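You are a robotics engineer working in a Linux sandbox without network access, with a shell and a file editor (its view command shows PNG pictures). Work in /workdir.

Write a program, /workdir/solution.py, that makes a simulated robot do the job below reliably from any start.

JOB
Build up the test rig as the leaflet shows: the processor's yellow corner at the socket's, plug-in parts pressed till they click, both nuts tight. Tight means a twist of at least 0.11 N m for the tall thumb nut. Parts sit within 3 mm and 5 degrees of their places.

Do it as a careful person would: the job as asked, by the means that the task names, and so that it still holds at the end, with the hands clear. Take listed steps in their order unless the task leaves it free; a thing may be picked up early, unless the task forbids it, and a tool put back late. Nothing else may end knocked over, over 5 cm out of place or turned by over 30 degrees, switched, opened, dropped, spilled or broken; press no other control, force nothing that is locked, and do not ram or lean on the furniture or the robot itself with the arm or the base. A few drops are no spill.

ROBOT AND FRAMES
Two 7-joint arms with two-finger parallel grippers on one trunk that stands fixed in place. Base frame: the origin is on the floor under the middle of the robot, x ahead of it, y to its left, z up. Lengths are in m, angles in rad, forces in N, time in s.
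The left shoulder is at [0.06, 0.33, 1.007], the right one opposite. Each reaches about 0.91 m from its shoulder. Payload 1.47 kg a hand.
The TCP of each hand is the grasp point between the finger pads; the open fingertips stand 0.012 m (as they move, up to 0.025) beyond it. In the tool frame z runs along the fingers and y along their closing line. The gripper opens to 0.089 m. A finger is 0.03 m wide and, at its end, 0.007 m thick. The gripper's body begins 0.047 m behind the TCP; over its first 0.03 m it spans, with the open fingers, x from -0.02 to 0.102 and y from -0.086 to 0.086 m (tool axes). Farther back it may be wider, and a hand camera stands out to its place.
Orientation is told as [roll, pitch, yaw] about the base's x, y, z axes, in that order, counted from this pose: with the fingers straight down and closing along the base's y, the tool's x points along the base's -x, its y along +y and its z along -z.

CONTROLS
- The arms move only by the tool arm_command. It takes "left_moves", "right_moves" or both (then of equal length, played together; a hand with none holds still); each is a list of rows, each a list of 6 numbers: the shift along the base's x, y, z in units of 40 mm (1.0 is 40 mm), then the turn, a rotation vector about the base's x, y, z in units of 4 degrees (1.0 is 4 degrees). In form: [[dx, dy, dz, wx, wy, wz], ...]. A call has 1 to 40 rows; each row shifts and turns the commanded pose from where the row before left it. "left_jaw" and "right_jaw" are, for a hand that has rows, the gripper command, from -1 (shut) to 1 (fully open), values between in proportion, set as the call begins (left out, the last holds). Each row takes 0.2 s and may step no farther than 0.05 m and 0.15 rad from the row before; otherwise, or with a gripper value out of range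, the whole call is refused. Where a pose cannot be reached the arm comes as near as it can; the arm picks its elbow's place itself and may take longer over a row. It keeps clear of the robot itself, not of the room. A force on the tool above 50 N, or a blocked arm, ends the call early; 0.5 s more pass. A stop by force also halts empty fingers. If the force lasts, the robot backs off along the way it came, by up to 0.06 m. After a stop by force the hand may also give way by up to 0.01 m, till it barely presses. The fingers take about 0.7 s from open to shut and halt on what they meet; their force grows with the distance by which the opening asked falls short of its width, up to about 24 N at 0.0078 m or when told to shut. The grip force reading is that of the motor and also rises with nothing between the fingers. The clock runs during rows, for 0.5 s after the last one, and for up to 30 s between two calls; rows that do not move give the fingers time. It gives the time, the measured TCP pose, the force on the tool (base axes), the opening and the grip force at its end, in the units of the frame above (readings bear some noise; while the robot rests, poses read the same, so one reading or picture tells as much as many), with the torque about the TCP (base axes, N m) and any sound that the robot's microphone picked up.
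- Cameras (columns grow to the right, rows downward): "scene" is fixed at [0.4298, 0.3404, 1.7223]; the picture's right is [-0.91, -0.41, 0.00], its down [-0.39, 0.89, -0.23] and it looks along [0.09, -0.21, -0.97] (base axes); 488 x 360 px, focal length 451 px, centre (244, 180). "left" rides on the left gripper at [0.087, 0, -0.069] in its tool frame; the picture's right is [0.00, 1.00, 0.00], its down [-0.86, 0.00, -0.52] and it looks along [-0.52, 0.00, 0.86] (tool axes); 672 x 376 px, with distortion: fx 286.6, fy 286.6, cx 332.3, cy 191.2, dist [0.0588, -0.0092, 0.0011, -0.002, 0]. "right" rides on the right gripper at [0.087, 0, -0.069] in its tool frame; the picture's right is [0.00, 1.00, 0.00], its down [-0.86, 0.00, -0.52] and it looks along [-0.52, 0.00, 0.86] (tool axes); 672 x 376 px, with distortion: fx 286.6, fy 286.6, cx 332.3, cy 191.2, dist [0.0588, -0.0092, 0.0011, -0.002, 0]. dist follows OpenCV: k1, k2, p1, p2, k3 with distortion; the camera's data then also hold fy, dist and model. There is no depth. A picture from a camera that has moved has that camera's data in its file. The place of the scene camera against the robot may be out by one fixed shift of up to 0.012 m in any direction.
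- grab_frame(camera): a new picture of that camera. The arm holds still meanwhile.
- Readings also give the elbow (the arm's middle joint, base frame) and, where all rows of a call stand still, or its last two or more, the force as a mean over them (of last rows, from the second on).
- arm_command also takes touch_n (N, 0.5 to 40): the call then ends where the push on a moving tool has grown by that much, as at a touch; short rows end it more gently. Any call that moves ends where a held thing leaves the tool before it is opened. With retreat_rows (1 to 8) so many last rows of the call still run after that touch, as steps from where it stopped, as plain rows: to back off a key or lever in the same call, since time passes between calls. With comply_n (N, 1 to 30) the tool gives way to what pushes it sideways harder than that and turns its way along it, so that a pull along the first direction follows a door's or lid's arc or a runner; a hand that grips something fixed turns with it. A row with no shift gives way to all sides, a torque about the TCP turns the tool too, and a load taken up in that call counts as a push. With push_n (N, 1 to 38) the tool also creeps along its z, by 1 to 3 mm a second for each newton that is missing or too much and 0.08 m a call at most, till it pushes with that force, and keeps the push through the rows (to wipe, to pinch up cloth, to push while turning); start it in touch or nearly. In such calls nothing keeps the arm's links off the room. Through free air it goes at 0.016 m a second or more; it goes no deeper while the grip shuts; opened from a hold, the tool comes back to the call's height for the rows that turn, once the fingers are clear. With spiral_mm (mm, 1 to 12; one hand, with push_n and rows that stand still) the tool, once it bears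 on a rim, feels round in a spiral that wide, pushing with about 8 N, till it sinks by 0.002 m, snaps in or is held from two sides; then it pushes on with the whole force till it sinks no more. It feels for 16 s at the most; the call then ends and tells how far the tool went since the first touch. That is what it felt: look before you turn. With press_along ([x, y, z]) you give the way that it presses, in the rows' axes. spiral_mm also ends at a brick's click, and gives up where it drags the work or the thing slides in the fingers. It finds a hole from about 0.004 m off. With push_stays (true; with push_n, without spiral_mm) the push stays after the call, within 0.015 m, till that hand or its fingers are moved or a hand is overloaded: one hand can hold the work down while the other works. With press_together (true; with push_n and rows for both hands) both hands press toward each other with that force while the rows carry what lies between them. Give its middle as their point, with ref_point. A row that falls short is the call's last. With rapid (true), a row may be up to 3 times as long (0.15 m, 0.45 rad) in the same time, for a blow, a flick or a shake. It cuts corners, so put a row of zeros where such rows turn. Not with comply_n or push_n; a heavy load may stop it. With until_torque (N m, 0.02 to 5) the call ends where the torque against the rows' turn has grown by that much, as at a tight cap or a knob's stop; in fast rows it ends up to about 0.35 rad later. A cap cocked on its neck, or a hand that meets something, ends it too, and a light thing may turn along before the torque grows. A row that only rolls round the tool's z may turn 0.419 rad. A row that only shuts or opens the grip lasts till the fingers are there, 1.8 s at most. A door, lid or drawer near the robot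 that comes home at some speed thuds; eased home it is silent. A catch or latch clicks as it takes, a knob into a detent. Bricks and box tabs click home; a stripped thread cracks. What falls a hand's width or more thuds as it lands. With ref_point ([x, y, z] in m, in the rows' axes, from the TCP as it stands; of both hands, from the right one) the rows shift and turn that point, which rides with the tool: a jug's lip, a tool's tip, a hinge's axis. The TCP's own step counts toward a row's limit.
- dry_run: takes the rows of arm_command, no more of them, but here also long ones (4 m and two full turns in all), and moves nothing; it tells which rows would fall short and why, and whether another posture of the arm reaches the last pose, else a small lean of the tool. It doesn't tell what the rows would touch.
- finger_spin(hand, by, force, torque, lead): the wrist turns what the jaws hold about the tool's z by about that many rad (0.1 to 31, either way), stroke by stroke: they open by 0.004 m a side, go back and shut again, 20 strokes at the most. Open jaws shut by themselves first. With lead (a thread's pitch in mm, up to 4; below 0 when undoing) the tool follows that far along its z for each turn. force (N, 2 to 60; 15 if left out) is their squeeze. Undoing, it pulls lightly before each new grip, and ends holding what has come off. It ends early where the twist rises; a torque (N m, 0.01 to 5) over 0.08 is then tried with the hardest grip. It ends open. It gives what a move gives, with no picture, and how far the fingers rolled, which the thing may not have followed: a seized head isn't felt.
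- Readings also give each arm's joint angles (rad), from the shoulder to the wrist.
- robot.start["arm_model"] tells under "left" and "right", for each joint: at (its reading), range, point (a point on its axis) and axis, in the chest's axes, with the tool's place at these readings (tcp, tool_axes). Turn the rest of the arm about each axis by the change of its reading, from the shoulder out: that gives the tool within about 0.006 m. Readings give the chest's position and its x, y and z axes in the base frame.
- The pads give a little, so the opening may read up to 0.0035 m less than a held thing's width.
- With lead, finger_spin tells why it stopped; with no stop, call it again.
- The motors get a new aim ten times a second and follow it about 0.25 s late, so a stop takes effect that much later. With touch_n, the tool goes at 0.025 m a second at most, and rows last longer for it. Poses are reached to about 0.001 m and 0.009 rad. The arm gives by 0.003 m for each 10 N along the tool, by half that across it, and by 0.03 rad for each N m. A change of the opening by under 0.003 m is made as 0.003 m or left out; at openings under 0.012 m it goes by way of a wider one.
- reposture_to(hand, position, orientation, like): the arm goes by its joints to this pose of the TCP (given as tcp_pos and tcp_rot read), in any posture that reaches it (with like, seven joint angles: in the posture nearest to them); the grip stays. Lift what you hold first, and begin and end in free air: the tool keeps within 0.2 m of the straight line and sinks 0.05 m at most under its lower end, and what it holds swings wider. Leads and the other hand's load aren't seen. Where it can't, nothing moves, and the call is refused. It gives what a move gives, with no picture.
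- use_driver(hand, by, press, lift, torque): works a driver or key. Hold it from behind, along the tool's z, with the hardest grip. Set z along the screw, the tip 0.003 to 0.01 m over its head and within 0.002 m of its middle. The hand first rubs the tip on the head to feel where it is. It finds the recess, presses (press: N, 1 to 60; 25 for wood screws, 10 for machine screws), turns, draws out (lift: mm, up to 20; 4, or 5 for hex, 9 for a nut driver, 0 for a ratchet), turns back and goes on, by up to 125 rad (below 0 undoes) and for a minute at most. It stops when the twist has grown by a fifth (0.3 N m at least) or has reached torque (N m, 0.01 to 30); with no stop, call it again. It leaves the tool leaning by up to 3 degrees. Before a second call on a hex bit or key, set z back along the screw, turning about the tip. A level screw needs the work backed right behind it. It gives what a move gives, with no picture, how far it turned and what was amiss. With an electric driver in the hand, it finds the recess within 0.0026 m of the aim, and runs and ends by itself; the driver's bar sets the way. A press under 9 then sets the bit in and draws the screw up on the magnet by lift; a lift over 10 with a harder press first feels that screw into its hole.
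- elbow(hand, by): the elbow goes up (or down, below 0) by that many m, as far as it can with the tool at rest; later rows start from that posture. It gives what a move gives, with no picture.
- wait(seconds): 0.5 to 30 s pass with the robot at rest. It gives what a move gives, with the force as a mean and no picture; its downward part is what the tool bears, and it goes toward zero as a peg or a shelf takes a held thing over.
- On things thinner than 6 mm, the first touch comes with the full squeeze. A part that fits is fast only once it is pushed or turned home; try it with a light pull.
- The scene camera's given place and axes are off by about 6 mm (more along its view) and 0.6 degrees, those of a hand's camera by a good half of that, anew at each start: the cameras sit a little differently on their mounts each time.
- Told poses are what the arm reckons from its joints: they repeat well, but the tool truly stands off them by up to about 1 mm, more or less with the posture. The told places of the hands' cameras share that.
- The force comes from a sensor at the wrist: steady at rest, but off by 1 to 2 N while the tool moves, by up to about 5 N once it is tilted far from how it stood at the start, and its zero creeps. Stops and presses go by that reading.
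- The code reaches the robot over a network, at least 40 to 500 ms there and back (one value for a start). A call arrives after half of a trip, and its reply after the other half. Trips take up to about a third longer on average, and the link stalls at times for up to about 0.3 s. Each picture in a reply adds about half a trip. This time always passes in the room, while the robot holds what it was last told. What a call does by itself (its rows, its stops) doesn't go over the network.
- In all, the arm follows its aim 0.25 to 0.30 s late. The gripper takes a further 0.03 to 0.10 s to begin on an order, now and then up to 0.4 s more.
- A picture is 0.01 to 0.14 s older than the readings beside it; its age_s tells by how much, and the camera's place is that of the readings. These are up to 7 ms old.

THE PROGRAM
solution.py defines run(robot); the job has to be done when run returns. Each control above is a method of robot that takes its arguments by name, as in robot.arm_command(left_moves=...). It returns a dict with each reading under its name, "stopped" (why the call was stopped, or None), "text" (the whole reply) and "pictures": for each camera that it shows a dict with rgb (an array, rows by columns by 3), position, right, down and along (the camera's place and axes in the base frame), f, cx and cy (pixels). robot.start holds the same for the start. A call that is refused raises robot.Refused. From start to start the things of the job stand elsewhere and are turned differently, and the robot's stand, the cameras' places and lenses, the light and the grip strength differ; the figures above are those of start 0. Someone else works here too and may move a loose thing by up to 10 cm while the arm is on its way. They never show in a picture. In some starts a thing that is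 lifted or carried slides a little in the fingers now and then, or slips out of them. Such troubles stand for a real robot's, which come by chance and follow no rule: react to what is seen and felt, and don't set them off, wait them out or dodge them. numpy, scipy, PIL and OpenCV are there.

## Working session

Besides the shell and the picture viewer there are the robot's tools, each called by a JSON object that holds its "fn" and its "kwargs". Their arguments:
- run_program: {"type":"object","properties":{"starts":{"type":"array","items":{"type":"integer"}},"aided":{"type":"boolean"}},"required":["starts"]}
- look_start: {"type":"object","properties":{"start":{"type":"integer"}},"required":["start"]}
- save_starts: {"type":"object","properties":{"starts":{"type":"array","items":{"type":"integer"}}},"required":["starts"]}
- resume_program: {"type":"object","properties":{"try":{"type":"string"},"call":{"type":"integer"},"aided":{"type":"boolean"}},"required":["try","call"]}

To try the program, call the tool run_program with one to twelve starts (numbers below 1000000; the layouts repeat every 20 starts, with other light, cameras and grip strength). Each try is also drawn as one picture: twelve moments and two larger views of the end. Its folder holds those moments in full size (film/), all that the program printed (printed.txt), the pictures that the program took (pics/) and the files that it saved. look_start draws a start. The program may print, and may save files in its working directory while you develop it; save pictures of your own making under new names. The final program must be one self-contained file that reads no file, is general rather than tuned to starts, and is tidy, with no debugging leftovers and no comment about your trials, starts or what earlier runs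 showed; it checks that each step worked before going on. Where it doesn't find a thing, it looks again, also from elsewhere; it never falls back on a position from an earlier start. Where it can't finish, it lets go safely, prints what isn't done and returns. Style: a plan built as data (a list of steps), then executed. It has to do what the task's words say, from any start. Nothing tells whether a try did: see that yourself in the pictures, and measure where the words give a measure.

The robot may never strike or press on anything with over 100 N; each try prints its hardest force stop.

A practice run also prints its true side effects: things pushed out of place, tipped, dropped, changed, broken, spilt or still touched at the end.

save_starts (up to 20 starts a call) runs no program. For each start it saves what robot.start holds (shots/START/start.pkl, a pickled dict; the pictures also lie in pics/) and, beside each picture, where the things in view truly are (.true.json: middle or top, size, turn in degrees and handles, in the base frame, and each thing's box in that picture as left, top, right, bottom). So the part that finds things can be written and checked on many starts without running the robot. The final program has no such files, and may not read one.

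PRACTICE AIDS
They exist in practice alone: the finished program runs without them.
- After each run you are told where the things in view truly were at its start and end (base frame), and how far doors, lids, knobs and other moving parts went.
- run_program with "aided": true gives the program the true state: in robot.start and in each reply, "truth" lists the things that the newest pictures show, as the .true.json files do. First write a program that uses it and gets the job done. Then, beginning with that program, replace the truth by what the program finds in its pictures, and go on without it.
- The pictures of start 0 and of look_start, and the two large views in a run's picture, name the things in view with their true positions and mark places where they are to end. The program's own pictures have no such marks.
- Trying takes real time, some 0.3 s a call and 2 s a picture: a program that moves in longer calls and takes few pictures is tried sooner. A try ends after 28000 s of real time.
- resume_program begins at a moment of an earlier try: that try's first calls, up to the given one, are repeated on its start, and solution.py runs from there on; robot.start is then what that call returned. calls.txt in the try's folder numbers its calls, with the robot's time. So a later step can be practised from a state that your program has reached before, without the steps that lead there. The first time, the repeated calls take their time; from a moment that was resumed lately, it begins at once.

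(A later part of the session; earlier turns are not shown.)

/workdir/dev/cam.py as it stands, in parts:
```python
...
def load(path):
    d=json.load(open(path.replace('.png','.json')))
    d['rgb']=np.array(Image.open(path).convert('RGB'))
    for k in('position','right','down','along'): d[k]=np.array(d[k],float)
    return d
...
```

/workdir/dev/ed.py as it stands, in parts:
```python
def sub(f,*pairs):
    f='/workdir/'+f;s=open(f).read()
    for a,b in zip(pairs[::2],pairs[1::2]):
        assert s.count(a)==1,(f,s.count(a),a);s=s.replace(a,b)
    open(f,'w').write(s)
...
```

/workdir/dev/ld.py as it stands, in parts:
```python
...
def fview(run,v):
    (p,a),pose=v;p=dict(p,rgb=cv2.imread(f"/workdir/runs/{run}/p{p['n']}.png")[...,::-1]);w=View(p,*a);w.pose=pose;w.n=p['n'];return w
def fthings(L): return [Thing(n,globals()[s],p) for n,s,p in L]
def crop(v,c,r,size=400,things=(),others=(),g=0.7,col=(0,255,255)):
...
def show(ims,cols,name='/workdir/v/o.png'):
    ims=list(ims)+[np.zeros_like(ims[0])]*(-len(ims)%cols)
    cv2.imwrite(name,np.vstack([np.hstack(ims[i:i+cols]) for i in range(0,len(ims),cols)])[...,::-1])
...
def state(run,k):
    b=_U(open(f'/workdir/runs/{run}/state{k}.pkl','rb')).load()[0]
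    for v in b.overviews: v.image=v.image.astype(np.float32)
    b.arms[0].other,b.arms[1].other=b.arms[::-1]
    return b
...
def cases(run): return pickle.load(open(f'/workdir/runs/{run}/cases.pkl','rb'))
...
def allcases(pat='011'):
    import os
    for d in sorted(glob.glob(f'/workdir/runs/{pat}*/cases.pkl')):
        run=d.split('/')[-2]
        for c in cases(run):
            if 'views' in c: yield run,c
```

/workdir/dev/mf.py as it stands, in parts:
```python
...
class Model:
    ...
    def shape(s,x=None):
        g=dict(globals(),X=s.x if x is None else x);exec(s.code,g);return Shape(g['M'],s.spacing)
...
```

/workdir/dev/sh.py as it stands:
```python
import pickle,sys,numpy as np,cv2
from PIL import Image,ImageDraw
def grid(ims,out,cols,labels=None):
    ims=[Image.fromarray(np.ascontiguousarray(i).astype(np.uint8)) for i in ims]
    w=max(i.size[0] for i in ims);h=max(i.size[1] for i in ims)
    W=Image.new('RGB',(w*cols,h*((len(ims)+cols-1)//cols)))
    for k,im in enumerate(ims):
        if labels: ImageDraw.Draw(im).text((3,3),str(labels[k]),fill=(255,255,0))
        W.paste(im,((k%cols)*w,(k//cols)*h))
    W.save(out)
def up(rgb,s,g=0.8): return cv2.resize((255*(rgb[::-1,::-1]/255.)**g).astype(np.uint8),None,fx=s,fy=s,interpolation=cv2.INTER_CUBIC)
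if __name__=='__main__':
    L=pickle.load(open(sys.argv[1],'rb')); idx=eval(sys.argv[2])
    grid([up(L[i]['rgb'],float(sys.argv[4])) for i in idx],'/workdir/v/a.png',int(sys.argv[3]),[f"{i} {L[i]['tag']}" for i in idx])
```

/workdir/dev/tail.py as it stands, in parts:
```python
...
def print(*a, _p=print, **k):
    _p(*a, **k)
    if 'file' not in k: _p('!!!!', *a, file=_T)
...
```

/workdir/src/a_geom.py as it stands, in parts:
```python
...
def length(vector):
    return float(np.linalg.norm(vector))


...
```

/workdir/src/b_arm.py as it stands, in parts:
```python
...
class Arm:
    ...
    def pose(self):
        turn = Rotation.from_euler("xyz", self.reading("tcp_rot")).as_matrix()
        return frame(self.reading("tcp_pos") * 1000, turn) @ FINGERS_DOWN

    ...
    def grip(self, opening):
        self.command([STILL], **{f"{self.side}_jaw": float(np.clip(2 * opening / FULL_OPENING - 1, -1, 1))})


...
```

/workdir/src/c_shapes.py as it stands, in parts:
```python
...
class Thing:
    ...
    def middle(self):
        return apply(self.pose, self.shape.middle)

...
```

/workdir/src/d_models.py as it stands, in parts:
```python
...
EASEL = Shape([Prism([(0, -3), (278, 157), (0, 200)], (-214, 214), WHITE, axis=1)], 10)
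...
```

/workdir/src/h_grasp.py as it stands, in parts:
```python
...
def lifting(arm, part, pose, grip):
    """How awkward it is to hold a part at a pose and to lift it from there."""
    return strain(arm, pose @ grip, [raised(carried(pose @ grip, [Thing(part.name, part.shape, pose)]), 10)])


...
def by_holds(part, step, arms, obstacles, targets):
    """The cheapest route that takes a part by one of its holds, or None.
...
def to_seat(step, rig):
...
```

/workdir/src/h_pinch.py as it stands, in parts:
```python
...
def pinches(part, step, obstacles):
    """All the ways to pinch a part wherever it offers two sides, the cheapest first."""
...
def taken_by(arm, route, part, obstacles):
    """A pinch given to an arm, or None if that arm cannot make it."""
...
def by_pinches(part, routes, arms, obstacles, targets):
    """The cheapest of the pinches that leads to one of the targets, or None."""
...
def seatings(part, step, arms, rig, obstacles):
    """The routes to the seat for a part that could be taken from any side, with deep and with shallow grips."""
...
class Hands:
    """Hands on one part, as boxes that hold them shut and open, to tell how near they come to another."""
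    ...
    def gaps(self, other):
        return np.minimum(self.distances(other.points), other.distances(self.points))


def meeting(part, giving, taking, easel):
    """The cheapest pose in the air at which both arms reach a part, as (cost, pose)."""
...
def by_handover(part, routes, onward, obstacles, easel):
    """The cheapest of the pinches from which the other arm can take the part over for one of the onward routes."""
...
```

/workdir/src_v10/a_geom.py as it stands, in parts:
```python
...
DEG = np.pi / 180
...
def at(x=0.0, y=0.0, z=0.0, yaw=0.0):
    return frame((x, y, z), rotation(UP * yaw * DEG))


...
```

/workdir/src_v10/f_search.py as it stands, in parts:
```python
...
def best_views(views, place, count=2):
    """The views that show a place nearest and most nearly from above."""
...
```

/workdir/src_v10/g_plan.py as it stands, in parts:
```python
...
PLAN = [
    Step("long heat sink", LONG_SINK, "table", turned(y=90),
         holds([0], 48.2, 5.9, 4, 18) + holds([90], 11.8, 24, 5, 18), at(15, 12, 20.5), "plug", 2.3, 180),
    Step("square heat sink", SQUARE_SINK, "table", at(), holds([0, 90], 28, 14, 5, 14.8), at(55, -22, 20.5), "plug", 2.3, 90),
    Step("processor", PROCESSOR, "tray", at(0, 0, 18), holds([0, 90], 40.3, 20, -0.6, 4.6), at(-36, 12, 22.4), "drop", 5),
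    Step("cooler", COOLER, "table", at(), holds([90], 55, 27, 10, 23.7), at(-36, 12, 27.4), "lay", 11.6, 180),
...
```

```bash
cd /workdir && cat dev/tail.py dev/collect.py dev/ld.py dev/loc.py dev/ed.py tr.sh sm.sh
```

```text
# ======== dev tail
import pickle as _pk, time as _tm, sys as _sys, os as _os, traceback as _tb
np.set_printoptions(suppress=True, precision=2, linewidth=200)
_T = open('trace.txt', 'w', buffering=1); _N = [0, 0]; _B = [None]; _FITS = []
def note(*a): print('   *', *[round(x, 2) if isinstance(x, float) else x for x in a], file=_T)
def _d(six): return np.r_[six[:3], six[3:] / DEG]
class _Rob:
    def __init__(s, r): s.r = r; s.start = r.start; s.Refused = r.Refused
    def __getattr__(s, n):
        if n.startswith('__') or n == 'r': raise AttributeError(n)
        def f(**k):
            try: rep = getattr(s.r, n)(**k)
            except s.r.Refused as e:
                print('REFUSED', n, e, file=_T); raise
            _N[0] += 1
            if n == 'grab_frame':
                _N[1] += 1; p = rep['pictures'][k['camera']]; p['n'] = _N[0]
                cv2.imwrite(f'p{_N[0]}.png', p['rgb'][..., ::-1], [cv2.IMWRITE_PNG_COMPRESSION, 1])
                print(_N[0], 'pic', k['camera'], *[(t['centre'], t.get('yaw'), t.get('tilt')) for t in rep.get('truth', []) if _B[0] and _B[0] in t['name']], file=_T); return rep
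            h = k.get('hand') or ('left' if 'left_moves' in k else 'right')
            o = {a: (round(b, 2) if isinstance(b, float) else b) for a, b in k.items() if not a.endswith('moves') and a not in ('hand', 'position', 'orientation', 'like', 'press_along')}
            extra = ' | '.join(l for l in rep['text'].split('\n') if not l.startswith(('time', 'left_', 'right_', 'chest', 'left joints', 'right joints', 'stops so')) and l.strip())
            print(_N[0], f"{rep['time']:.0f}s", n[:4], h[0], o or '', np.array(rep[h + '_tcp_pos']) * 1000, 'F', np.array(rep[h + '_force']), 'w', round(rep[h + '_width'] * 1000, 1), extra[:400], file=_T)
            return rep
        return f
_vi = View.__init__
def _vinit(s, picture, *a):
    _vi(s, picture, *a); s.meta = ({k: v for k, v in picture.items() if k != 'rgb'}, a)
View.__init__ = _vinit
_fit = fit
def fit(things, views, others, spread, about=None, reaches=(6, 3, 2)):
    t = _tm.process_time(); r = _fit(things, views, others, spread, about, reaches)
    who = _sys._getframe(1).f_code.co_name
    if who != 'search':
        sh = {id(v): k for k, v in globals().items() if isinstance(v, Shape)}
        _FITS.append(dict(who=who, things=[(x.name, sh[id(x.shape)], x.pose) for x in things], others=[(x.name, sh[id(x.shape)], x.pose) for x in others], views=[(v.meta, v.pose) for v in views], spread=spread, about=about, reaches=reaches, motion=r.motion))
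        print(f'     fit#{len(_FITS) - 1} {who} {things[0].name} q{r.quality:.2f} n{r.count}', _d(r.change), f'{_tm.process_time() - t:.1f}s', file=_T)
    return r
_search = search
def search(things, *a, **k):
    r = _search(things, *a, **k); print('     search', things[0].name, round(r[0], 2), r[1] is not None and (r[1][:2, 3], round(heading(r[1]))), file=_T); return r
_best_route = best_route
def best_route(part, *a, **k):
    t = _tm.process_time(); r = _best_route(part, *a, **k)
    print('     route', r and (r.arm.side, round(r.cost, 1), 'w', r.hold.width, 'lean', round(lean_of(part.pose @ r.grip)), round(lean_of(r.target @ r.grip)), 'yaw', round(heading(part.pose @ r.grip @ FINGERS_DOWN)), round(heading(r.target @ r.grip @ FINGERS_DOWN)), r.opening, r.release, r.target[:3, 3]), f'{_tm.process_time() - t:.1f}s', file=_T); return r
_cal = calibrate
def calibrate(arm, *a):
    _cal(arm, *a); note('mount', arm.side, _d(untwist(inverse(CAMERA_MOUNT) @ arm.mount)))
class _P(_pk.Pickler):
    def persistent_id(s, o):
        if isinstance(o, Shape): return next(k for k, v in globals().items() if v is o)
        if isinstance(o, _Rob): return 'ROBOT'
        if isinstance(o, type) and globals().get(o.__name__) is o: return o.__name__
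class _U(_pk.Unpickler):
    def persistent_load(s, k): return globals()[k]
def _save(b, name):
    keep = [(v, v.image) for v in b.overviews]
    for v, im in keep: v.image = im.astype(np.float16)
    rep = b.link.reply; b.link.reply = {k: v for k, v in rep.items() if k != 'pictures'}
    with open(name, 'wb') as f: _P(f).dump((b, _N[0]))
    b.link.reply = rep
    for v, im in keep: v.image = im
_co = Builder.carry_out
def _carry(s, step):
    k = [x.name for x in PLAN].index(step.name)
    if k < _FROM: return True
    if k >= _UNTIL: return False
    if k == 0: note('easel', s.easel.pose[:2, 3], heading(s.easel.pose), 'rig', s.rig.pose[:2, 3], [a.balance for a in s.arms], [k for k in s.link.reply if not k.startswith(('left', 'right'))])
    _B[0] = dict(processor='test processor', cooler='processor cooler').get(step.name, step.name.replace('first ', '').replace('second ', ''))
    print(f'==== {k} {step.name} (call {_N[0]})', file=_T); _save(s, f'state{k}.pkl'); return _co(s, step)
Builder.carry_out = _carry
_run = run; _FROM = 0; _UNTIL = int('@UNTIL@'); _STATE = '@STATE@'
def print(*a, _p=print, **k):
    _p(*a, **k)
    if 'file' not in k: _p('!!!!', *a, file=_T)
def run(robot):
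    global ROBOT, _FROM
    ROBOT = _Rob(robot)
    if _STATE:
        b, _N[0] = _U(open(_STATE, 'rb')).load(); _FROM = int(_STATE.split('state')[-1][:-4])
        for v in b.overviews: v.image = v.image.astype(np.float32)
        Builder.__init__ = lambda s, r: s.__dict__.update(b.__dict__); Builder.get_bearings = lambda s: None
    try: _run(ROBOT)
    except Exception: print(_tb.format_exc()[-900:])
    finally: _pk.dump(_FITS, open('fits.pkl', 'wb')); print('cpu', round(_tm.process_time()))

# ======== dev: collect pictures of dropped parts
import re as _re
def views_round(b, arm, place):
    views = []
    way = place - arm.kinematics.shoulder[:2]
    for yaw in (90, 180, 270, 0):
        poses = [carried(tool_pose((*(place - back * way / length(way)), TABLE_Z), yaw)) for back in (0, 40, 80, 120)]
        for pose in [pose for pose in poses if arm.kinematics.posture(pose) is not None][:1]:
            b.travel(arm, pose)
            views.append(b.look(arm))
    return views
def _keep(v): return (v.meta, v.pose)
def _run(robot):
    b = Builder(robot); b.get_bearings()
    seed = int(abs(b.rig.pose[0, 3] * 1000)); rng = np.random.default_rng(seed)
    m = _re.search(r'start(\d+)', _os.getcwd()); kind = int(m.group(1)) % 2 if m else int(b.rig.pose[0, 3] > 500)
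    print('cwd', _os.getcwd(), kind)
    sh = {id(v): k for k, v in globals().items() if isinstance(v, Shape)}
    cases = []
    for k, step in enumerate(PLAN):
        part = b.parts[step.name]
        if kind and k in (0, 1, 2, 3, 7):
            if not b.carry_out(step): print('failed', step.name)
            if not isinstance(part.on, Arm) and not part.lost: continue
        print(f'==== {k} {step.name} (call {_N[0]})', file=_T)
        route = None
        for _ in range(3):
            try:
                if b.base_of(part).lost: b.find_again(b.base_of(part))
                route = b.route_for(step); b.take(part, route); break
            except Trouble as t: print(step.name, t); route = None
        if route is None: continue
        arm = route.arm; other = b.arms[1 - b.arms.index(arm)]
        case = dict(step=k, air=[], in_tool=part.in_tool, side=arm.side)
        source = part.pose
        try:
            if not kind and k not in (5, 8):
                for roll in (0, 180):
                    goal = at(430, 0, 1020) @ turned(x=-90 * arm.outward) @ tool_pose((0, 0, 0), roll)
                    b.travel(arm, goal); b.in_hand(arm)
                    for elev in (0, 55):
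                        tool = turned(x=-(90 - elev) * other.outward) @ tool_pose((0, 0, 0), -90 * other.outward)
                        tool = max((tool, tool @ turned(z=180)), key=lambda t: t[2, 0] - 0.01 * t[1, 0] * other.outward)
                        cam = tool @ CAMERA_MOUNT
                        ray = cam[:3, 2] - 0.2 * cam[:3, 1]
                        tool = shifted(tool, part.middle - (150 + length(part.shape.high - part.shape.low) * 0.45) * ray - cam[:3, 3])
                        if elev == 0:
                            other.grip(FULL_OPENING); other.swing_to(shifted(tool, (0, 90 * other.outward, 0))); other.move(tool)
                        else: other.move(tool)
                        case['air'].append((_keep(other.look()), arm.pose, arm.opening))
                    other.move(shifted(other.pose, (0, 100 * other.outward, 30)))
            start = carried(source @ route.grip, [Thing('p', part.shape, source)])
            end = carried(route.target @ route.grip, [Thing('p', part.shape, route.target)])
            f = rng.choice([0, rng.uniform(0.1, 1)], p=[0.3, 0.7] if kind else [0.6, 0.4])
            mid = arm.kinematics.forward(arm.kinematics.posture(start) * (1 - f) + f * arm.kinematics.posture(end))[0]
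            mid = raised(mid, start[2, 3] - mid[2, 3])
            b.travel(arm, mid)
            if f == 0: arm.move(raised(mid, -rng.uniform(20, 60)))
            way = (end[:3, 3] - start[:3, 3]) if f else UP
            rows = rows_between(arm.pose, shifted(arm.pose, 40 * way / length(way)), 10)
            arm.command(rows, **{f'{arm.side}_jaw': float(np.clip(2 * (route.hold.width + 25) / FULL_OPENING - 1, -1, 1))}); arm.aim = arm.pose
        except Trouble as t:
            print('trouble', step.name, t); arm.grip(60); arm.aim = arm.pose; other.aim = other.pose
        b.in_hand(arm); case['last'] = part.pose; part.on, part.lost = None, True
        try:
            b.rise(arm); arm.grip(20)
            views = views_round(b, arm, part.middle[:2])
            name = dict(processor='test processor', cooler='processor cooler').get(step.name, step.name.replace('first ', '').replace('second ', ''))
            truth = b.link.reply.get('truth', [])
            mine = [t for t in truth if name in t['name']]
            case['truth'] = truth; case['views'] = [_keep(v) for v in views]
            case['things'] = [(x.name, sh[id(x.shape)], x.pose) for x in b.besides()]
            print('dropped', step.name, part.middle.round(), [(t['centre'], t.get('yaw'), t.get('tilt')) for t in mine], file=_T)
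        except Trouble as t: print('trouble 2', t)
        cases.append(case); _pk.dump(cases, open('cases.pkl', 'wb'))
import glob,pickle,sys
for f in sorted(glob.glob('/workdir/src/[a-z]_*.py')): exec(compile(open(f).read(),f,'exec'))
from sh import grid,up
np.set_printoptions(suppress=True,precision=2,linewidth=170)
def data5():
    L=pickle.load(open('/workdir/runs/005_start11/log.pkl','rb'));V=[]
    M={h:pickle.load(open(f'/workdir/dev/mount_{h}.pkl','rb')) for h in('left','right')};k={'left':0,'right':0}
    for p in L:
        h=p['hand'];d=M[h][0]
        if p['tag']=='rig': d=M[h][1][k[h]];k[h]+=1
        v=View(p,p['tool'],p['opening'],CAMERA_MOUNT@twist(np.r_[d[:3],d[3:]/1000]),np.array([1.06,1.02,1.005] if h=='left' else [1.04,1.037,1.05]));v.tag=p['tag'];v.tool=p['tool'];v.opening=p['opening'];v.hand=h;v.fingers=fingers(p["tool"],p["opening"]);V.append(v)
    return V
def ortho(V,T,xs,ys,z,s,gridmm=10):
    X,Y=np.meshgrid(np.arange(xs[1],xs[0],-s),np.arange(ys[1],ys[0],-s),indexing='ij')
    P=apply(T,np.stack([X,Y,np.full_like(X,z)],-1));st=[]
    for v in V:
        px=v.project(P);im=cv2.remap(v.image,px.astype(np.float32),None,cv2.INTER_CUBIC);im[~v.inside(px)]=np.nan
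        im[(px[...,1]>235)&(np.abs(np.abs(px[...,0]-332)-130)<50)]=np.nan;st.append(im)
    import warnings;warnings.simplefilter('ignore')
    im=np.nan_to_num(np.nanmedian(st,0));im=np.ascontiguousarray((255*np.clip(im/255,0,1)**0.65).astype(np.uint8))
    for x in range(int(np.ceil(xs[0]/gridmm))*gridmm,int(xs[1])+1,gridmm):
        r=int(round((xs[1]-x)/s));cv2.putText(im,str(x),(0,r-2),0,0.4,(255,255,0),1)
        for y in range(int(np.ceil(ys[0]/gridmm))*gridmm,int(ys[1])+1,gridmm):
            c=int(round((ys[1]-y)/s));cv2.circle(im,(c,r),1,(255,0,255),-1);cv2.putText(im,str(y),(c-10,10),0,0.4,(255,255,0),1)
    return im
def crops(V,c,r,n=6,size=330,g=0.65):
    out=[]
    for k,v in enumerate(V):
        p=v.project(np.array(c,float));d=length(v.pose[:3,3]-c);q=r/d*v.focal*1.15
        if not v.inside(p,q*0.4) or (p[1]>245 and abs(abs(p[0]-332)-140)<55): continue
        M=np.array([[-size/2/q,0,size/2+p[0]*size/2/q],[0,-size/2/q,size/2+p[1]*size/2/q]])
        im=cv2.warpAffine((255*(v.image/255)**g).astype(np.uint8),M,(size,size),flags=cv2.INTER_CUBIC)
        cv2.putText(im,str(k),(3,14),0,0.5,(255,255,0),1);out.append((d,im))
    out.sort(key=lambda t:t[0]);out=[o[1] for o in out[:n]]
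    return out+[np.zeros((size,size,3))]*(n-len(out))
def world5():
    TP=at(379.5,183.3,740,2.31);TT=at(275,-206.8,740)
    L=[('rig',RIG,at(380.5,-30.3,740,-3.22)),('holder',HOLDER,TP),('tray',TRAY,TT),('long',LONG_SINK,at(409.46,-288.7,746,5.5)@turned(y=90)),('square',SQUARE_SINK,at(538.14,-195.5,740,-4.6)),
    ('cpu',PROCESSOR,TT@at(0,0,18)),('cooler',COOLER,at(359.6,-214.1,740,1.33)),('nut',NUT,at(254.7,-257.6,748)),('nut2',NUT,at(293,-293.7,748)),('fan',FAN,at(475.4,-222.2,740,11.45)),
    ('m1',MEMORY,TP@at(-20,0,8)),('m2',MEMORY,TP@at(22,0,8)),('beeper',BEEPER,TP@at(-120,43,8)),('start',STARTER,TP@at(-120,-37,8)),('display',DISPLAY,TP@at(-70.2,43,8)@turned(y=-1.5)),('clock',CLOCK,TP@at(-70.2,-37,8)@turned(y=-1)),
    ('gfx',GRAPHICS,TP@at(120,6,8)@turned(y=-1.8)),('net',NETWORK,TP@at(68.2,38,8)@turned(y=-2)),('flash',FLASH,TP@at(68.2,-47,8)@turned(y=-1.7))]
    return [Thing(*l) for l in L]
def fits(run): return pickle.load(open(f'/workdir/runs/{run}/fits.pkl','rb'))
def fview(run,v):
    (p,a),pose=v;p=dict(p,rgb=cv2.imread(f"/workdir/runs/{run}/p{p['n']}.png")[...,::-1]);w=View(p,*a);w.pose=pose;w.n=p['n'];return w
def fthings(L): return [Thing(n,globals()[s],p) for n,s,p in L]
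def crop(v,c,r,size=400,things=(),others=(),g=0.7,col=(0,255,255)):
    p=v.project(np.array(c,float));d=length(v.pose[:3,3]-c);q=r/d*v.focal;k=size/2/q
    M=np.array([[k,0,size/2-p[0]*k],[0,k,size/2-p[1]*k]])
    im=cv2.warpAffine((255*np.clip(v.image/255,0,1)**g).astype(np.uint8),M,(size,size),flags=cv2.INTER_CUBIC)
    for t in things:
        e=Edges(v,t,[o for o in (*things,*others) if o is not t],2)
        if len(e.points):
            for x in e.pixels@M[:,:2].T+M[:,2]: cv2.circle(im,tuple(int(round(a)) for a in x),1,col,-1)
    cv2.putText(im,str(getattr(v,'n','')),(3,14),0,0.5,(255,255,0),1);return im
def show(ims,cols,name='/workdir/v/o.png'):
    ims=list(ims)+[np.zeros_like(ims[0])]*(-len(ims)%cols)
    cv2.imwrite(name,np.vstack([np.hstack(ims[i:i+cols]) for i in range(0,len(ims),cols)])[...,::-1])
def fshow(run,ks,r=40,size=330,both=True):
    F=fits(run);out=[]
    for k in ks:
        f=F[k];v=fview(run,f['views'][0]);T=moved(fthings(f['things']),f['motion'])
        if both: out.append(crop(v,T[0].middle,r,size))
        out.append(crop(v,T[0].middle,r,size,T,fthings(f['others'])))
    return out
class _U(pickle.Unpickler):
    def persistent_load(s,k): return globals().get(k)
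def state(run,k):
    b=_U(open(f'/workdir/runs/{run}/state{k}.pkl','rb')).load()[0]
    for v in b.overviews: v.image=v.image.astype(np.float32)
    b.arms[0].other,b.arms[1].other=b.arms[::-1]
    return b
def spotmap(b):
    seen,cov=mosaic(b.overviews,0);sh=sharpened(seen)
    im=np.clip(128+seen*200,0,255).astype(np.uint8);im2=np.clip(128+sh*600,0,255).astype(np.uint8)
    for c,p in b.free_spots(): cv2.circle(im,tuple(int(a) for a in ((p-AREA[0])/CELL)[::-1]),16,(255,0,0),1)
    return np.ascontiguousarray(im[::-1,::-1]),np.ascontiguousarray(im2[::-1,::-1])
def cases(run): return pickle.load(open(f'/workdir/runs/{run}/cases.pkl','rb'))
def truth_of(c):
    st=PLAN[c['step']];name=dict(processor='test processor',cooler='processor cooler').get(st.name,st.name.replace('first ','').replace('second ',''))
    m=[t for t in c.get('truth',[]) if name in t['name']]
    if len(m)>1:
        k=[t for t in fthings(c['things']) if t.shape is st.shape]
        if k: m=[max(m,key=lambda t:length(np.array(t['centre'])*1000-k[0].middle))]
    p=apply(c['last'],st.shape.middle)
    return min(m,key=lambda t:length(np.array(t['centre'])[:2]*1000-p[:2])) if m else None
def allcases(pat='011'):
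    import os
    for d in sorted(glob.glob(f'/workdir/runs/{pat}*/cases.pkl')):
        run=d.split('/')[-2]
        for c in cases(run):
            if 'views' in c: yield run,c
import os;os.environ['OMP_NUM_THREADS']='1';os.environ['OPENBLAS_NUM_THREADS']='1'
exec(open('/workdir/dev/ld.py').read())
import time,multiprocessing as mp
cv2.setNumThreads(1)
def job(rc):
    run,c=rc;st=PLAN[c['step']];V=[fview(run,v) for v in c['views']];t0=time.time();p=apply(c['last'],st.shape.middle)
    O=fthings(c['things'])+[Thing(n,PLAN[k].shape,P) for (r,k),(n,P) in KNOWN.items() if r==run and k<c['step']]
    R=Locator(st.shape,V,O,O[0].middle[:2]-(225,310)).find(c['last']);R=[(R.quality,0,R.score,R.pose)];t=truth_of(c);T=Thing('p',st.shape,R[0][-1]);q=np.array(t['centre'])*1000 if t else T.middle
    up=np.arccos(T.pose[2,2].clip(-1,1))/DEG
    alt=[r for r in R if length(apply(r[-1],st.shape.middle)-T.middle)>15][:1]
    line=f"{run[9:]}:{c['step']:<2} d{length(T.middle-q):5.1f} tilt {up:3.0f}/{t and t.get('tilt')} "+' '.join(f'{r[0]:.2f}/{r[2]/1000:.1f}' for r in R[:1]+[r for r in R if angle_between(r[-1],T.pose)>30][:1])+' far '+' '.join(f'{r[0]:.2f}/{r[2]/1000:.1f}' for r in alt)+f' {time.time()-t0:.0f}s'
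    v=(best_views(V,T.middle,1) or V)[0];im=crop(v,T.middle,length(st.shape.high-st.shape.low)*0.5+8,176,[T],O)
    cv2.putText(im,f"{run[9:]}:{c['step']} d{length(T.middle-q):.0f}",(2,170),0,0.4,(255,255,0),1)
    pickle.dump(R,open(f"/tmp/R_{run[9:]}_{c['step']}.pkl",'wb'))
    return line,im,((run,c['step']),(st.name,T.pose),length(T.middle-q)<9 and R[0][0]>0.5)
try: KNOWN=pickle.load(open('/workdir/dev/known.pkl','rb'))
except Exception: KNOWN={}
if __name__=='__main__':
    sel=sys.argv[1:];L=[(r,c) for r,c in allcases() if not sel or f"{r[9:]}:{c['step']}" in sel or f":{c['step']}" in sel]
    out=[]
    for k in range(1):
        LL=sorted(L,key=lambda x:x[1]['step'])
        if not LL: continue
        with mp.Pool(2) as P: o=P.map(job,LL,1)
        for l,im,(k,v,ok) in o:
            print(l,flush=True)
            if ok: KNOWN[k]=v
        out+=o
    pickle.dump(KNOWN,open('/workdir/dev/known.pkl','wb'));show([o[1] for o in out],min(9,len(out)))
def sub(f,*pairs):
    f='/workdir/'+f;s=open(f).read()
    for a,b in zip(pairs[::2],pairs[1::2]):
        assert s.count(a)==1,(f,s.count(a),a);s=s.replace(a,b)
    open(f,'w').write(s)
def between(f,a,b,new):
    f='/workdir/'+f;s=open(f).read();i=s.index(a);j=s.index(b,i+1) if b else len(s)
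    open(f,'w').write(s[:i]+new+s[j:])
#!/bin/bash
# tr.sh run from to [grep]
sed -n "/==== $2 /,/==== $3 /p" /workdir/runs/$1/trace.txt | sed -E 's/ (left|right) joints allow[^|]*//; s/np.float64//g; s/ +/ /g; s/\[ /[/g; s/ [0-9.]+s$//; s/the force on the tool changed.*/TOUCH/' | grep -E "${4:-.}" | cut -c1-${5:-200}
#!/bin/bash
# compact per-step summary: heights at touch / after pressing, plus troubles
for r in "$@"; do echo -n "$r: "; ./tr.sh $r 0 99 '====|!!!!|\* (touch|pressed|tight|wiggled)|thud|crack' 140 | sed -E 's/==== ([0-9]+) .*/|\1/; s/\* touch ([-0-9.]+) .*/t\1/; s/\* pressed ([-0-9.]+) .*/p\1/; s/\* tight /n/; s/.*(heard: [a-z, ]*).*/\1/; s/!!!! cpu.*//; s/; the comm.*//; s/([0-9]\.[0-9])[0-9]/\1/g' | tr '\n' ' ' | sed 's/  */ /g'; echo; done
```

```bash
cd /workdir && cat > dev/pl.py <<'EOF'
import os;os.environ['OMP_NUM_THREADS']='1';os.environ['OPENBLAS_NUM_THREADS']='1'
exec(open('/workdir/dev/ld.py').read())
import time,multiprocessing as mp
cv2.setNumThreads(1)
KNOWN=pickle.load(open('/workdir/dev/known.pkl','rb'))
def desc(part,r):
    if not r: return '-'
    t=part.pose@r.grip
    return f"{r.cost:.1f}{r.arm.side[0]} w{r.width:.1f}{'g' if r.grounded else ''} sl{np.arccos(-t[2,2])/DEG:.0f}"
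def setup(run,c):
    k=c['step'];b=state(run,0) if os.path.exists(f'/workdir/runs/{run}/state0.pkl') else None
    return b
B={}
def job(rc):
    run,c=rc;k=c['step'];st=PLAN[k];b=B[run]
    O=fthings(c['things'])+[b.easel];part=Thing(st.name,st.shape,KNOWN[run,k][1]);rig=O[0];arms=b.arms
    t0=time.time();d=by_holds(part,st,arms,O,to_seat(st,rig));t1=time.time()
    P=pinches(part,st,O[:-1]);t2=time.time()
    p=by_pinches(part,P,arms,O,to_seat(st,rig));t3=time.time()
    S=seatings(part,st,arms,rig,O);t4=time.time()
    h=by_handover(part,P,S,O,b.easel);t5=time.time()
    return f"{run[9:]}:{k:<2} z{part.middle[2]-740:3.0f} tilt{np.arccos(part.pose[2,2].clip(-1,1))/DEG:4.0f} | direct {desc(part,d)} | n{len(P)} pinch {desc(part,p)} | s{len(S)} hand {desc(part,h)} {h and round(h.onward.cost,1)} | {t1-t0:.0f} {t2-t1:.0f} {t3-t2:.0f} {t4-t3:.0f} {t5-t4:.0f}"
if __name__=='__main__':
    sel=sys.argv[1:];L=[(r,c) for r,c in allcases() if (r,c['step']) in KNOWN and (not sel or f"{r[9:]}:{c['step']}" in sel or f":{c['step']}" in sel)]
    b0=state('010_start18',0)
    for r,c in L:
        if r not in B:
            f=sorted(glob.glob(f'/workdir/runs/{r}/state*.pkl'))
            B[r]=state(r,int(f[0].split('state')[-1][:-4])) if f else b0
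    with mp.Pool(2) as P:
        for l in P.imap(job,sorted(L,key=lambda x:x[1]['step'])): print(l,flush=True)
EOF
cd dev && python -c "
import pickle;K=pickle.load(open('known.pkl','rb'));print(len(K))"; ls ../runs | tail -30 | tr '\n' ' '; timeout 550 python pl.py :0 :1 :2 :3
```

```text
48
006_start6 006_start9 007_start0 007_start11 007_start2 007_start5 008_start0 008_start11 008_start2 008_start5 009_start1 009_start3 009_start7 009_start8 010_start10 010_start12 010_start13 010_start14 010_start15 010_start16 010_start17 010_start18 010_start19 010_start4 010_start6 010_start9 011_start0 011_start1 011_start2 011_start7 0:0  z  7 tilt  90 | direct - | n928 pinch - | s120 hand - None | 0 4 0 7 40
0:1  z  7 tilt   0 | direct 1.0l w28.0 sl0 | n892 pinch 1.6l w28.1 sl0 | s72 hand - None | 2 4 0 8 22
2:1  z  7 tilt   0 | direct 1.0l w28.0 sl0 | n912 pinch 1.6l w28.1 sl0 | s72 hand - None | 1 2 0 7 25
0:2  z 29 tilt   2 | direct - | n574 pinch 3.8l w40.3g sl2 | s8 hand - None | 0 2 0 0 2
2:2  z 25 tilt  15 | direct - | n166 pinch - | s8 hand - None | 0 3 0 0 0
0:3  z 11 tilt   0 | direct 1.0l w55.0 sl0 | n1068 pinch 1.8l w55.2 sl0 | s60 hand - None | 1 4 0 2 25
2:3  z 12 tilt   0 | direct 1.0r w55.0 sl0 | n1120 pinch 1.8r w55.2 sl0 | s60 hand 7.7r w55.0 sl24 1.8 | 1 6 0 4 23
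```

```bash
cd /workdir/dev && cat > x.py <<'EOF'
exec(open('/workdir/dev/pl.py').read().split("if __name__")[0])
run='011_start0';c=[c for c in cases(run) if c['step']==int(sys.argv[1])][0]
b=state('010_start18',0)
k=c['step'];st=PLAN[k];O=fthings(c['things'])+[b.easel];part=Thing(st.name,st.shape,KNOWN[run,k][1]);rig=O[0];arms=b.arms
print(part.pose, rig.pose[:3,3], b.easel.pose[:3,3])
P=pinches(part,st,O[:-1]);S=seatings(part,st,arms,rig,O)
H=Hands(S)
n=0
for r in P[:400]:
    g=H.gaps(Hands([r]))
    if g.max()>1.5:
        n+=1
        if n<12:
            j=g.argmax();t=taken_by(S[j].arm.other,r,part,O)
            print(round(r.cost,1),round(r.width,1),(g>1.5).sum(),g.max().round(1),r.grip[:3,2],r.grip[:3,3],S[j].grip[:3,2],S[j].arm.side,t and (round(t.cost,1),meeting(part,t,S[j],b.easel)[0]))
print(n)
EOF
python x.py 0
```

```text
[[  0.    -0.4    0.92 736.37]
 [ -0.     0.92   0.4  -32.4 ]
 [ -1.    -0.    -0.   746.68]
 [  0.     0.     0.     1.  ]] [565.47 115.37 740.  ] [700.   4. 740.]
1.2 18.0 30 7.1 [1. 0. 0.] [-20.77  -1.24   9.  ] [ 0.  0. -1.] left None
1.2 18.0 30 7.1 [1. 0. 0.] [-20.78   1.05   9.  ] [ 0.  0. -1.] left None
1.2 48.2 44 8.3 [1. 0. 0.] [-18.94   0.    10.83] [ 0.  0. -1.] left None
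1.2 48.2 44 8.3 [1. 0. 0.] [-18.93   0.     8.38] [ 0.  0. -1.] left None
1.2 48.2 44 8.3 [1. 0. 0.] [-18.93   0.     5.93] [ 0.  0. -1.] left None
1.2 18.0 30 6.2 [1. 0. 0.] [-20.78   1.97   9.  ] [ 0.  0. -1.] left None
1.2 18.0 30 6.2 [1. 0. 0.] [-20.78  -2.16   9.  ] [ 0.  0. -1.] left None
1.3 18.0 30 3.9 [1. 0. 0.] [-20.78   4.25   9.  ] [-0.34  0.   -0.94] left None
1.3 18.0 30 3.9 [1. 0. 0.] [-20.78  -4.44   9.  ] [ 0.  0. -1.] left None
1.3 18.0 30 3.0 [1. 0. 0.] [-20.78  -5.37   9.  ] [ 0.  0. -1.] left None
1.3 18.0 30 3.0 [1. 0. 0.] [-20.78   5.17   9.  ] [ 0.  0. -1.] left None
140
```

```bash
cd /workdir/dev && python - <<'EOF'
exec(open('ed.py').read())
sub('dev/pl.py',"    O=fthings(c['things'])+[b.easel];","    O=fthings(c['things']);b.easel=Thing('easel',EASEL,at(O[0].pose[0,3]+245,O[0].pose[1,3],740));O=O+[b.easel];")
EOF
python - <<'EOF'
exec(open('/workdir/dev/ld.py').read())
for r in ['010_start18','010_start4','010_start10','010_start12','011_start1','011_start7']:
    b=state(r,0);print(r,b.easel.pose[:2,3]-b.rig.pose[:2,3],b.rig.pose[:2,3])
EOF
timeout 550 python pl.py :0 :1 :2 :3 :4 :5 :6
```

```text
010_start18 [251.25 -65.91] [448.75  69.91]
010_start4 [257.31  31.96] [596.69  76.04]
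010_start10 [207.23  53.41] [548.77 -35.41]
010_start12 [236.78  -2.37] [565.22  14.37]
011_start1 [221.69 -45.18] [464.31 -34.82]
011_start7 [274.92 -63.61] [587.08  63.61]
0:0  z  7 tilt  90 | direct - | n928 pinch - | s120 hand 6.8l w18.0 sl24 2.0 | 0 3 0 6 13
0:1  z  7 tilt   0 | direct 1.0l w28.0 sl0 | n892 pinch 1.6l w28.1 sl0 | s72 hand - None | 2 3 0 6 23
2:1  z  7 tilt   0 | direct 1.0l w28.0 sl0 | n912 pinch 1.6l w28.1 sl0 | s72 hand - None | 2 3 0 10 25
0:2  z 29 tilt   2 | direct - | n574 pinch 3.8l w40.3g sl2 | s8 hand - None | 0 2 0 0 2
2:2  z 25 tilt  15 | direct - | n166 pinch - | s8 hand - None | 0 3 0 0 1
0:3  z 11 tilt   0 | direct 1.0l w55.0 sl0 | n1068 pinch 1.8l w55.2 sl0 | s60 hand - None | 1 6 0 2 23
2:3  z 12 tilt   0 | direct 1.0r w55.0 sl0 | n1120 pinch 1.8r w55.2 sl0 | s60 hand 7.7r w55.0 sl24 1.8 | 1 5 0 3 18
0:4  z 15 tilt  83 | direct - | n842 pinch - | s48 hand 6.9r w12.5 sl0 2.4 | 0 3 0 4 1
1:4  z  7 tilt  83 | direct - | n800 pinch - | s48 hand - None | 0 3 0 4 10
7:4  z 43 tilt   1 | direct 2.0l w17.8 sl1 | n626 pinch 2.0l w17.6 sl0 | s48 hand - None | 1 2 0 4 9
0:5  z 13 tilt 105 | direct - | n1261 pinch - | s48 hand 6.9r w12.3 sl12 2.4 | 0 3 0 5 2
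7:5  z 43 tilt   2 | direct 2.0l w17.8 sl2 | n622 pinch 2.1r w17.6 sl0 | s48 hand - None | 2 3 0 7 11
0:6  z 29 tilt   3 | direct 1.3l w50.0 sl3 | n926 pinch 1.6l w50.0 sl1 | s48 hand - None | 1 4 0 3 17
1:6  z 57 tilt   0 | direct 1.3r w50.0 sl0 | n1092 pinch - | s48 hand - None | 2 3 69 3 14
2:6  z  6 tilt   0 | direct 1.3r w50.0 sl0 | n1010 pinch 1.7r w50.0 sl0 | s48 hand - None | 2 4 0 4 18
7:6  z 32 tilt   0 | direct 1.4l w50.0 sl0 | n1025 pinch - | s48 hand - None | 3 4 50 2 16
```

```bash
cd /workdir/dev && cat > x.py <<'EOF'
exec(open('/workdir/dev/pl.py').read().split("if __name__")[0])
run='011_start'+sys.argv[1];c=[c for c in cases(run) if c['step']==int(sys.argv[2])][0]
b=state('010_start18',0)
k=c['step'];st=PLAN[k];O=fthings(c['things']);b.easel=Thing('easel',EASEL,at(O[0].pose[0,3]+245,O[0].pose[1,3],740));O=O+[b.easel];part=Thing(st.name,st.shape,KNOWN[run,k][1]);rig=O[0];arms=b.arms
print(part.pose, rig.pose[:3,3], b.easel.pose[:3,3])
P=pinches(part,st,O[:-1]);S=seatings(part,st,arms,rig,O)
print([(s.arm.side[0],round(s.cost,1)) for s in S])
H=Hands(S)
n=0
for r in P:
    g=H.gaps(Hands([r]))
    if g.max()>1.5:
        n+=1
        if n<12:
            j=g.argmax();t=taken_by(S[j].arm.other,r,part,O)
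            print(round(r.cost,1),round(r.width,1),(g>1.5).sum(),g.max().round(1),r.grip[:3,2],r.grip[:3,3],S[j].grip[:3,2],S[j].arm.side,t and (round(t.cost,1),meeting(part,t,S[j],b.easel)[0]), lifting(S[j].arm.other,part,part.pose,r.grip))
print(n)
EOF
python x.py 1 4
```

```text
[[   0.38   -0.91    0.17  404.23]
 [   0.18   -0.1    -0.98 -140.86]
 [   0.91    0.4     0.12  745.19]
 [   0.      0.      0.      1.  ]] [464.5  -35.   739.37] [709.5 -35.  740. ]
[('l', np.float64(2.4)), ('r', np.float64(2.5)), ('l', np.float64(2.4)), ('r', np.float64(2.5)), ('l', np.float64(3.2)), ('r', np.float64(3.3)), ('l', np.float64(3.2)), ('r', np.float64(3.3)), ('l', np.float64(4.5)), ('r', np.float64(4.5)), ('l', np.float64(4.5)), ('r', np.float64(4.5)), ('l', np.float64(2.4)), ('r', np.float64(2.5)), ('l', np.float64(2.4)), ('r', np.float64(2.5)), ('l', np.float64(3.2)), ('r', np.float64(3.3)), ('l', np.float64(3.2)), ('r', np.float64(3.3)), ('l', np.float64(4.5)), ('r', np.float64(4.5)), ('l', np.float64(4.5)), ('r', np.float64(4.5)), ('l', np.float64(2.4)), ('r', np.float64(2.5)), ('l', np.float64(2.4)), ('r', np.float64(2.5)), ('l', np.float64(3.2)), ('r', np.float64(3.3)), ('l', np.float64(3.2)), ('r', np.float64(3.3)), ('l', np.float64(4.5)), ('r', np.float64(4.5)), ('l', np.float64(4.5)), ('r', np.float64(4.5)), ('l', np.float64(2.4)), ('r', np.float64(2.5)), ('l', np.float64(2.4)), ('r', np.float64(2.5)), ('l', np.float64(3.2)), ('r', np.float64(3.3)), ('l', np.float64(3.2)), ('r', np.float64(3.3)), ('l', np.float64(4.5)), ('r', np.float64(4.5)), ('l', np.float64(4.5)), ('r', np.float64(4.5))]
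0
```

```bash
cd /workdir/dev && timeout 570 python pl.py :7 :8 :9 :10 :11 :12 :13 :14 :15
```

```text
0:7  z 24 tilt   2 | direct 0.8l w5.7 sl2 | n818 pinch 1.8l w5.7 sl2 | s60 hand 6.4l w6.6 sl12 1.8 | 1 3 0 2 6
2:7  z 24 tilt   1 | direct 0.7l w5.7 sl1 | n820 pinch 1.7l w5.7 sl1 | s60 hand 6.2l w6.6 sl12 1.5 | 1 4 0 2 5
0:8  z 25 tilt   3 | direct 0.8l w5.7 sl3 | n816 pinch 1.7l w5.7 sl3 | s60 hand 6.4l w6.6 sl12 1.7 | 1 3 0 2 7
1:8  z 16 tilt 102 | direct - | n661 pinch - | s60 hand - None | 0 4 0 2 7
2:8  z 27 tilt  17 | direct 1.6l w5.7 sl17 | n1332 pinch 2.1l w5.7 sl17 | s60 hand 6.5l w6.6 sl21 1.5 | 1 5 0 1 5
7:8  z 37 tilt  71 | direct - | n768 pinch - | s60 hand - None | 0 2 0 1 4
0:9  z 11 tilt  95 | direct - | n326 pinch - | s60 hand 9.0l w23.7 sl24 2.4 | 0 2 0 1 2
1:9  z  9 tilt  91 | direct - | n73 pinch - | s48 hand - None | 0 1 0 1 1
2:9  z 12 tilt 100 | direct - | n338 pinch - | s60 hand 11.3l w23.7 sl24 5.3 | 0 2 0 1 1
7:9  z  3 tilt  91 | direct - | n848 pinch - | s48 hand 8.5l w23.8g sl12 2.2 | 0 2 0 1 2
0:10 z 15 tilt  74 | direct - | n897 pinch 10.2l w25.6g sl24 | s60 hand - None | 0 2 0 1 19
1:10 z 22 tilt  90 | direct - | n738 pinch - | s60 hand 14.7l w6.4 sl24 5.6 | 0 4 0 2 10
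2:10 z 27 tilt  20 | direct 2.2l w5.8 sl20 | n1583 pinch 2.8l w25.6 sl0 | s60 hand - None | 1 4 0 2 37
7:10 z  2 tilt  90 | direct - | n843 pinch - | s60 hand 8.3l w25.7g sl12 2.0 | 0 3 0 2 6
1:11 z 22 tilt  28 | direct 2.6l w13.9 sl13 | n893 pinch 2.5l w13.9 sl12 | s72 hand - None | 1 4 1 4 25
2:11 z 17 tilt  84 | direct - | n861 pinch - | s72 hand - None | 0 2 0 3 21
7:11 z 20 tilt 180 | direct - | n1324 pinch - | s72 hand 7.4l w4.0 sl0 2.1 | 0 2 0 3 5
0:12 z  3 tilt  47 | direct - | n126 pinch 4.2l w12.6 sl24 | s96 hand - None | 1 3 0 3 3
1:12 z 15 tilt  92 | direct - | n382 pinch - | s96 hand 8.6l w2.5 sl22 2.6 | 0 2 0 3 4
2:12 z 11 tilt   1 | direct 4.0l w13.2 sl14 | n506 pinch 1.9l w12.6 sl1 | s96 hand - None | 1 2 0 3 14
7:12 z  7 tilt  88 | direct - | n1133 pinch - | s96 hand 9.4l w10.2 sl0 2.9 | 0 2 0 3 20
0:13 z 56 tilt   0 | direct 0.7l w12.6 sl0 | n1128 pinch 2.4l w12.6 sl12 | s30 hand - None | 0 2 0 1 12
1:13 z 33 tilt  38 | direct - | n10 pinch - | s60 hand - None | 2 1 0 1 0
2:13 z 25 tilt  59 | direct - | n839 pinch 6.9l w14.0 sl24 | s50 hand - None | 0 3 1 1 8
7:13 z 16 tilt  82 | direct - | n918 pinch - | s26 hand - None | 0 4 0 1 8
0:14 z 27 tilt  88 | direct - | n693 pinch - | s38 hand 9.7l w62.5 sl12 6.1 | 0 2 0 1 1
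2:14 z 38 tilt  90 | direct - | n630 pinch - | s48 hand - None | 0 2 0 1 11
7:14 z 15 tilt  96 | direct - | n1101 pinch - | s40 hand - None | 0 4 0 1 5
0:15 z 47 tilt   2 | direct 0.7l w4.6 sl2 | n992 pinch 2.0l w4.6 sl2 | s50 hand 6.4l w4.6 sl24 1.8 | 0 3 0 1 15
1:15 z 19 tilt 115 | direct - | n587 pinch - | s50 hand - None | 0 2 0 1 2
2:15 z 16 tilt 107 | direct - | n951 pinch - | s60 hand - None | 0 2 0 1 3
7:15 z  3 tilt  90 | direct - | n0 pinch - | s38 hand - None | 0 2 0 1 0
```

```bash
cd /workdir/dev && cat > x.py <<'EOF'
exec(open('/workdir/dev/pl.py').read().split("if __name__")[0])
b=state('010_start18',0)
def job(a):
    run='011_start'+a.split(':')[0];c=[c for c in cases(run) if c['step']==int(a.split(':')[1])][0]
    k=c['step'];st=PLAN[k];O=fthings(c['things']);b.easel=Thing('easel',EASEL,at(O[0].pose[0,3]+245,O[0].pose[1,3],740));O=O+[b.easel];part=Thing(st.name,st.shape,KNOWN[run,k][1]);rig=O[0];arms=b.arms
    P=pinches(part,st,O[:-1]);S=seatings(part,st,arms,rig,O)
    H=Hands(S);n=[0,0,0,0]
    for r in P:
        g=H.gaps(Hands([r]))
        if g.max()>1.5:
            n[0]+=1
            if n[2]>15: continue
            j=g.argmax()
            n[1]+=lifting(S[j].arm.other,part,part.pose,r.grip)<np.inf
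            t=taken_by(S[j].arm.other,r,part,O)
            if t:
                n[2]+=1;n[3]+=meeting(part,t,S[j],b.easel)[0]<np.inf
    V=[fview(run,v) for v in c['views']];v=(best_views(V,part.middle,1) or V)[0];im=crop(v,part.middle,length(st.shape.high-st.shape.low)*0.5+25,260,[part],O[:-1])
    cv2.putText(im,a,(2,250),0,0.5,(255,255,0),1)
    return f'{a} P{len(P)} gap,reach,clear,meet {n} widths {sorted(set(round(r.width) for r in P))}',im
with mp.Pool(2) as Pl: o=Pl.map(job,sys.argv[1:],1)
for l,_ in o: print(l)
show([i for _,i in o],5)
EOF
timeout 570 python x.py 1:4 1:8 7:8 1:9 0:10 2:11 1:13 7:13 2:14 7:14 1:15 2:15 7:15 2:2 0:1
```

```text
1:4 P800 gap,reach,clear,meet [0, 0, 0, 0] widths [10, 11, 13, 17, 18]
1:8 P661 gap,reach,clear,meet [380, np.int64(44), 16, 0] widths [8, 27, 34]
7:8 P768 gap,reach,clear,meet [222, np.int64(16), 16, np.int64(1)] widths [13, 27, 33, 34]
1:9 P73 gap,reach,clear,meet [0, 0, 0, 0] widths [24]
0:10 P897 gap,reach,clear,meet [6, 0, 0, 0] widths [15, 19, 21, 26]
2:11 P861 gap,reach,clear,meet [11, np.int64(11), 11, 0] widths [7, 14, 15, 16]
1:13 P10 gap,reach,clear,meet [0, 0, 0, 0] widths [3, 9]
7:13 P918 gap,reach,clear,meet [66, np.int64(4), 4, 0] widths [4, 56, 57, 64]
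2:14 P630 gap,reach,clear,meet [55, np.int64(16), 16, 0] widths [11, 44, 52]
7:14 P1101 gap,reach,clear,meet [435, np.int64(2), 2, 0] widths [8, 21, 22, 44, 52, 63, 64]
1:15 P587 gap,reach,clear,meet [445, np.int64(16), 16, 0] widths [8, 20, 22]
2:15 P951 gap,reach,clear,meet [802, np.int64(16), 16, 0] widths [8, 20, 21, 22]
7:15 P0 gap,reach,clear,meet [0, 0, 0, 0] widths []
2:2 P166 gap,reach,clear,meet [0, 0, 0, 0] widths [3, 4, 40]
0:1 P892 gap,reach,clear,meet [0, 0, 0, 0] widths [28]
```

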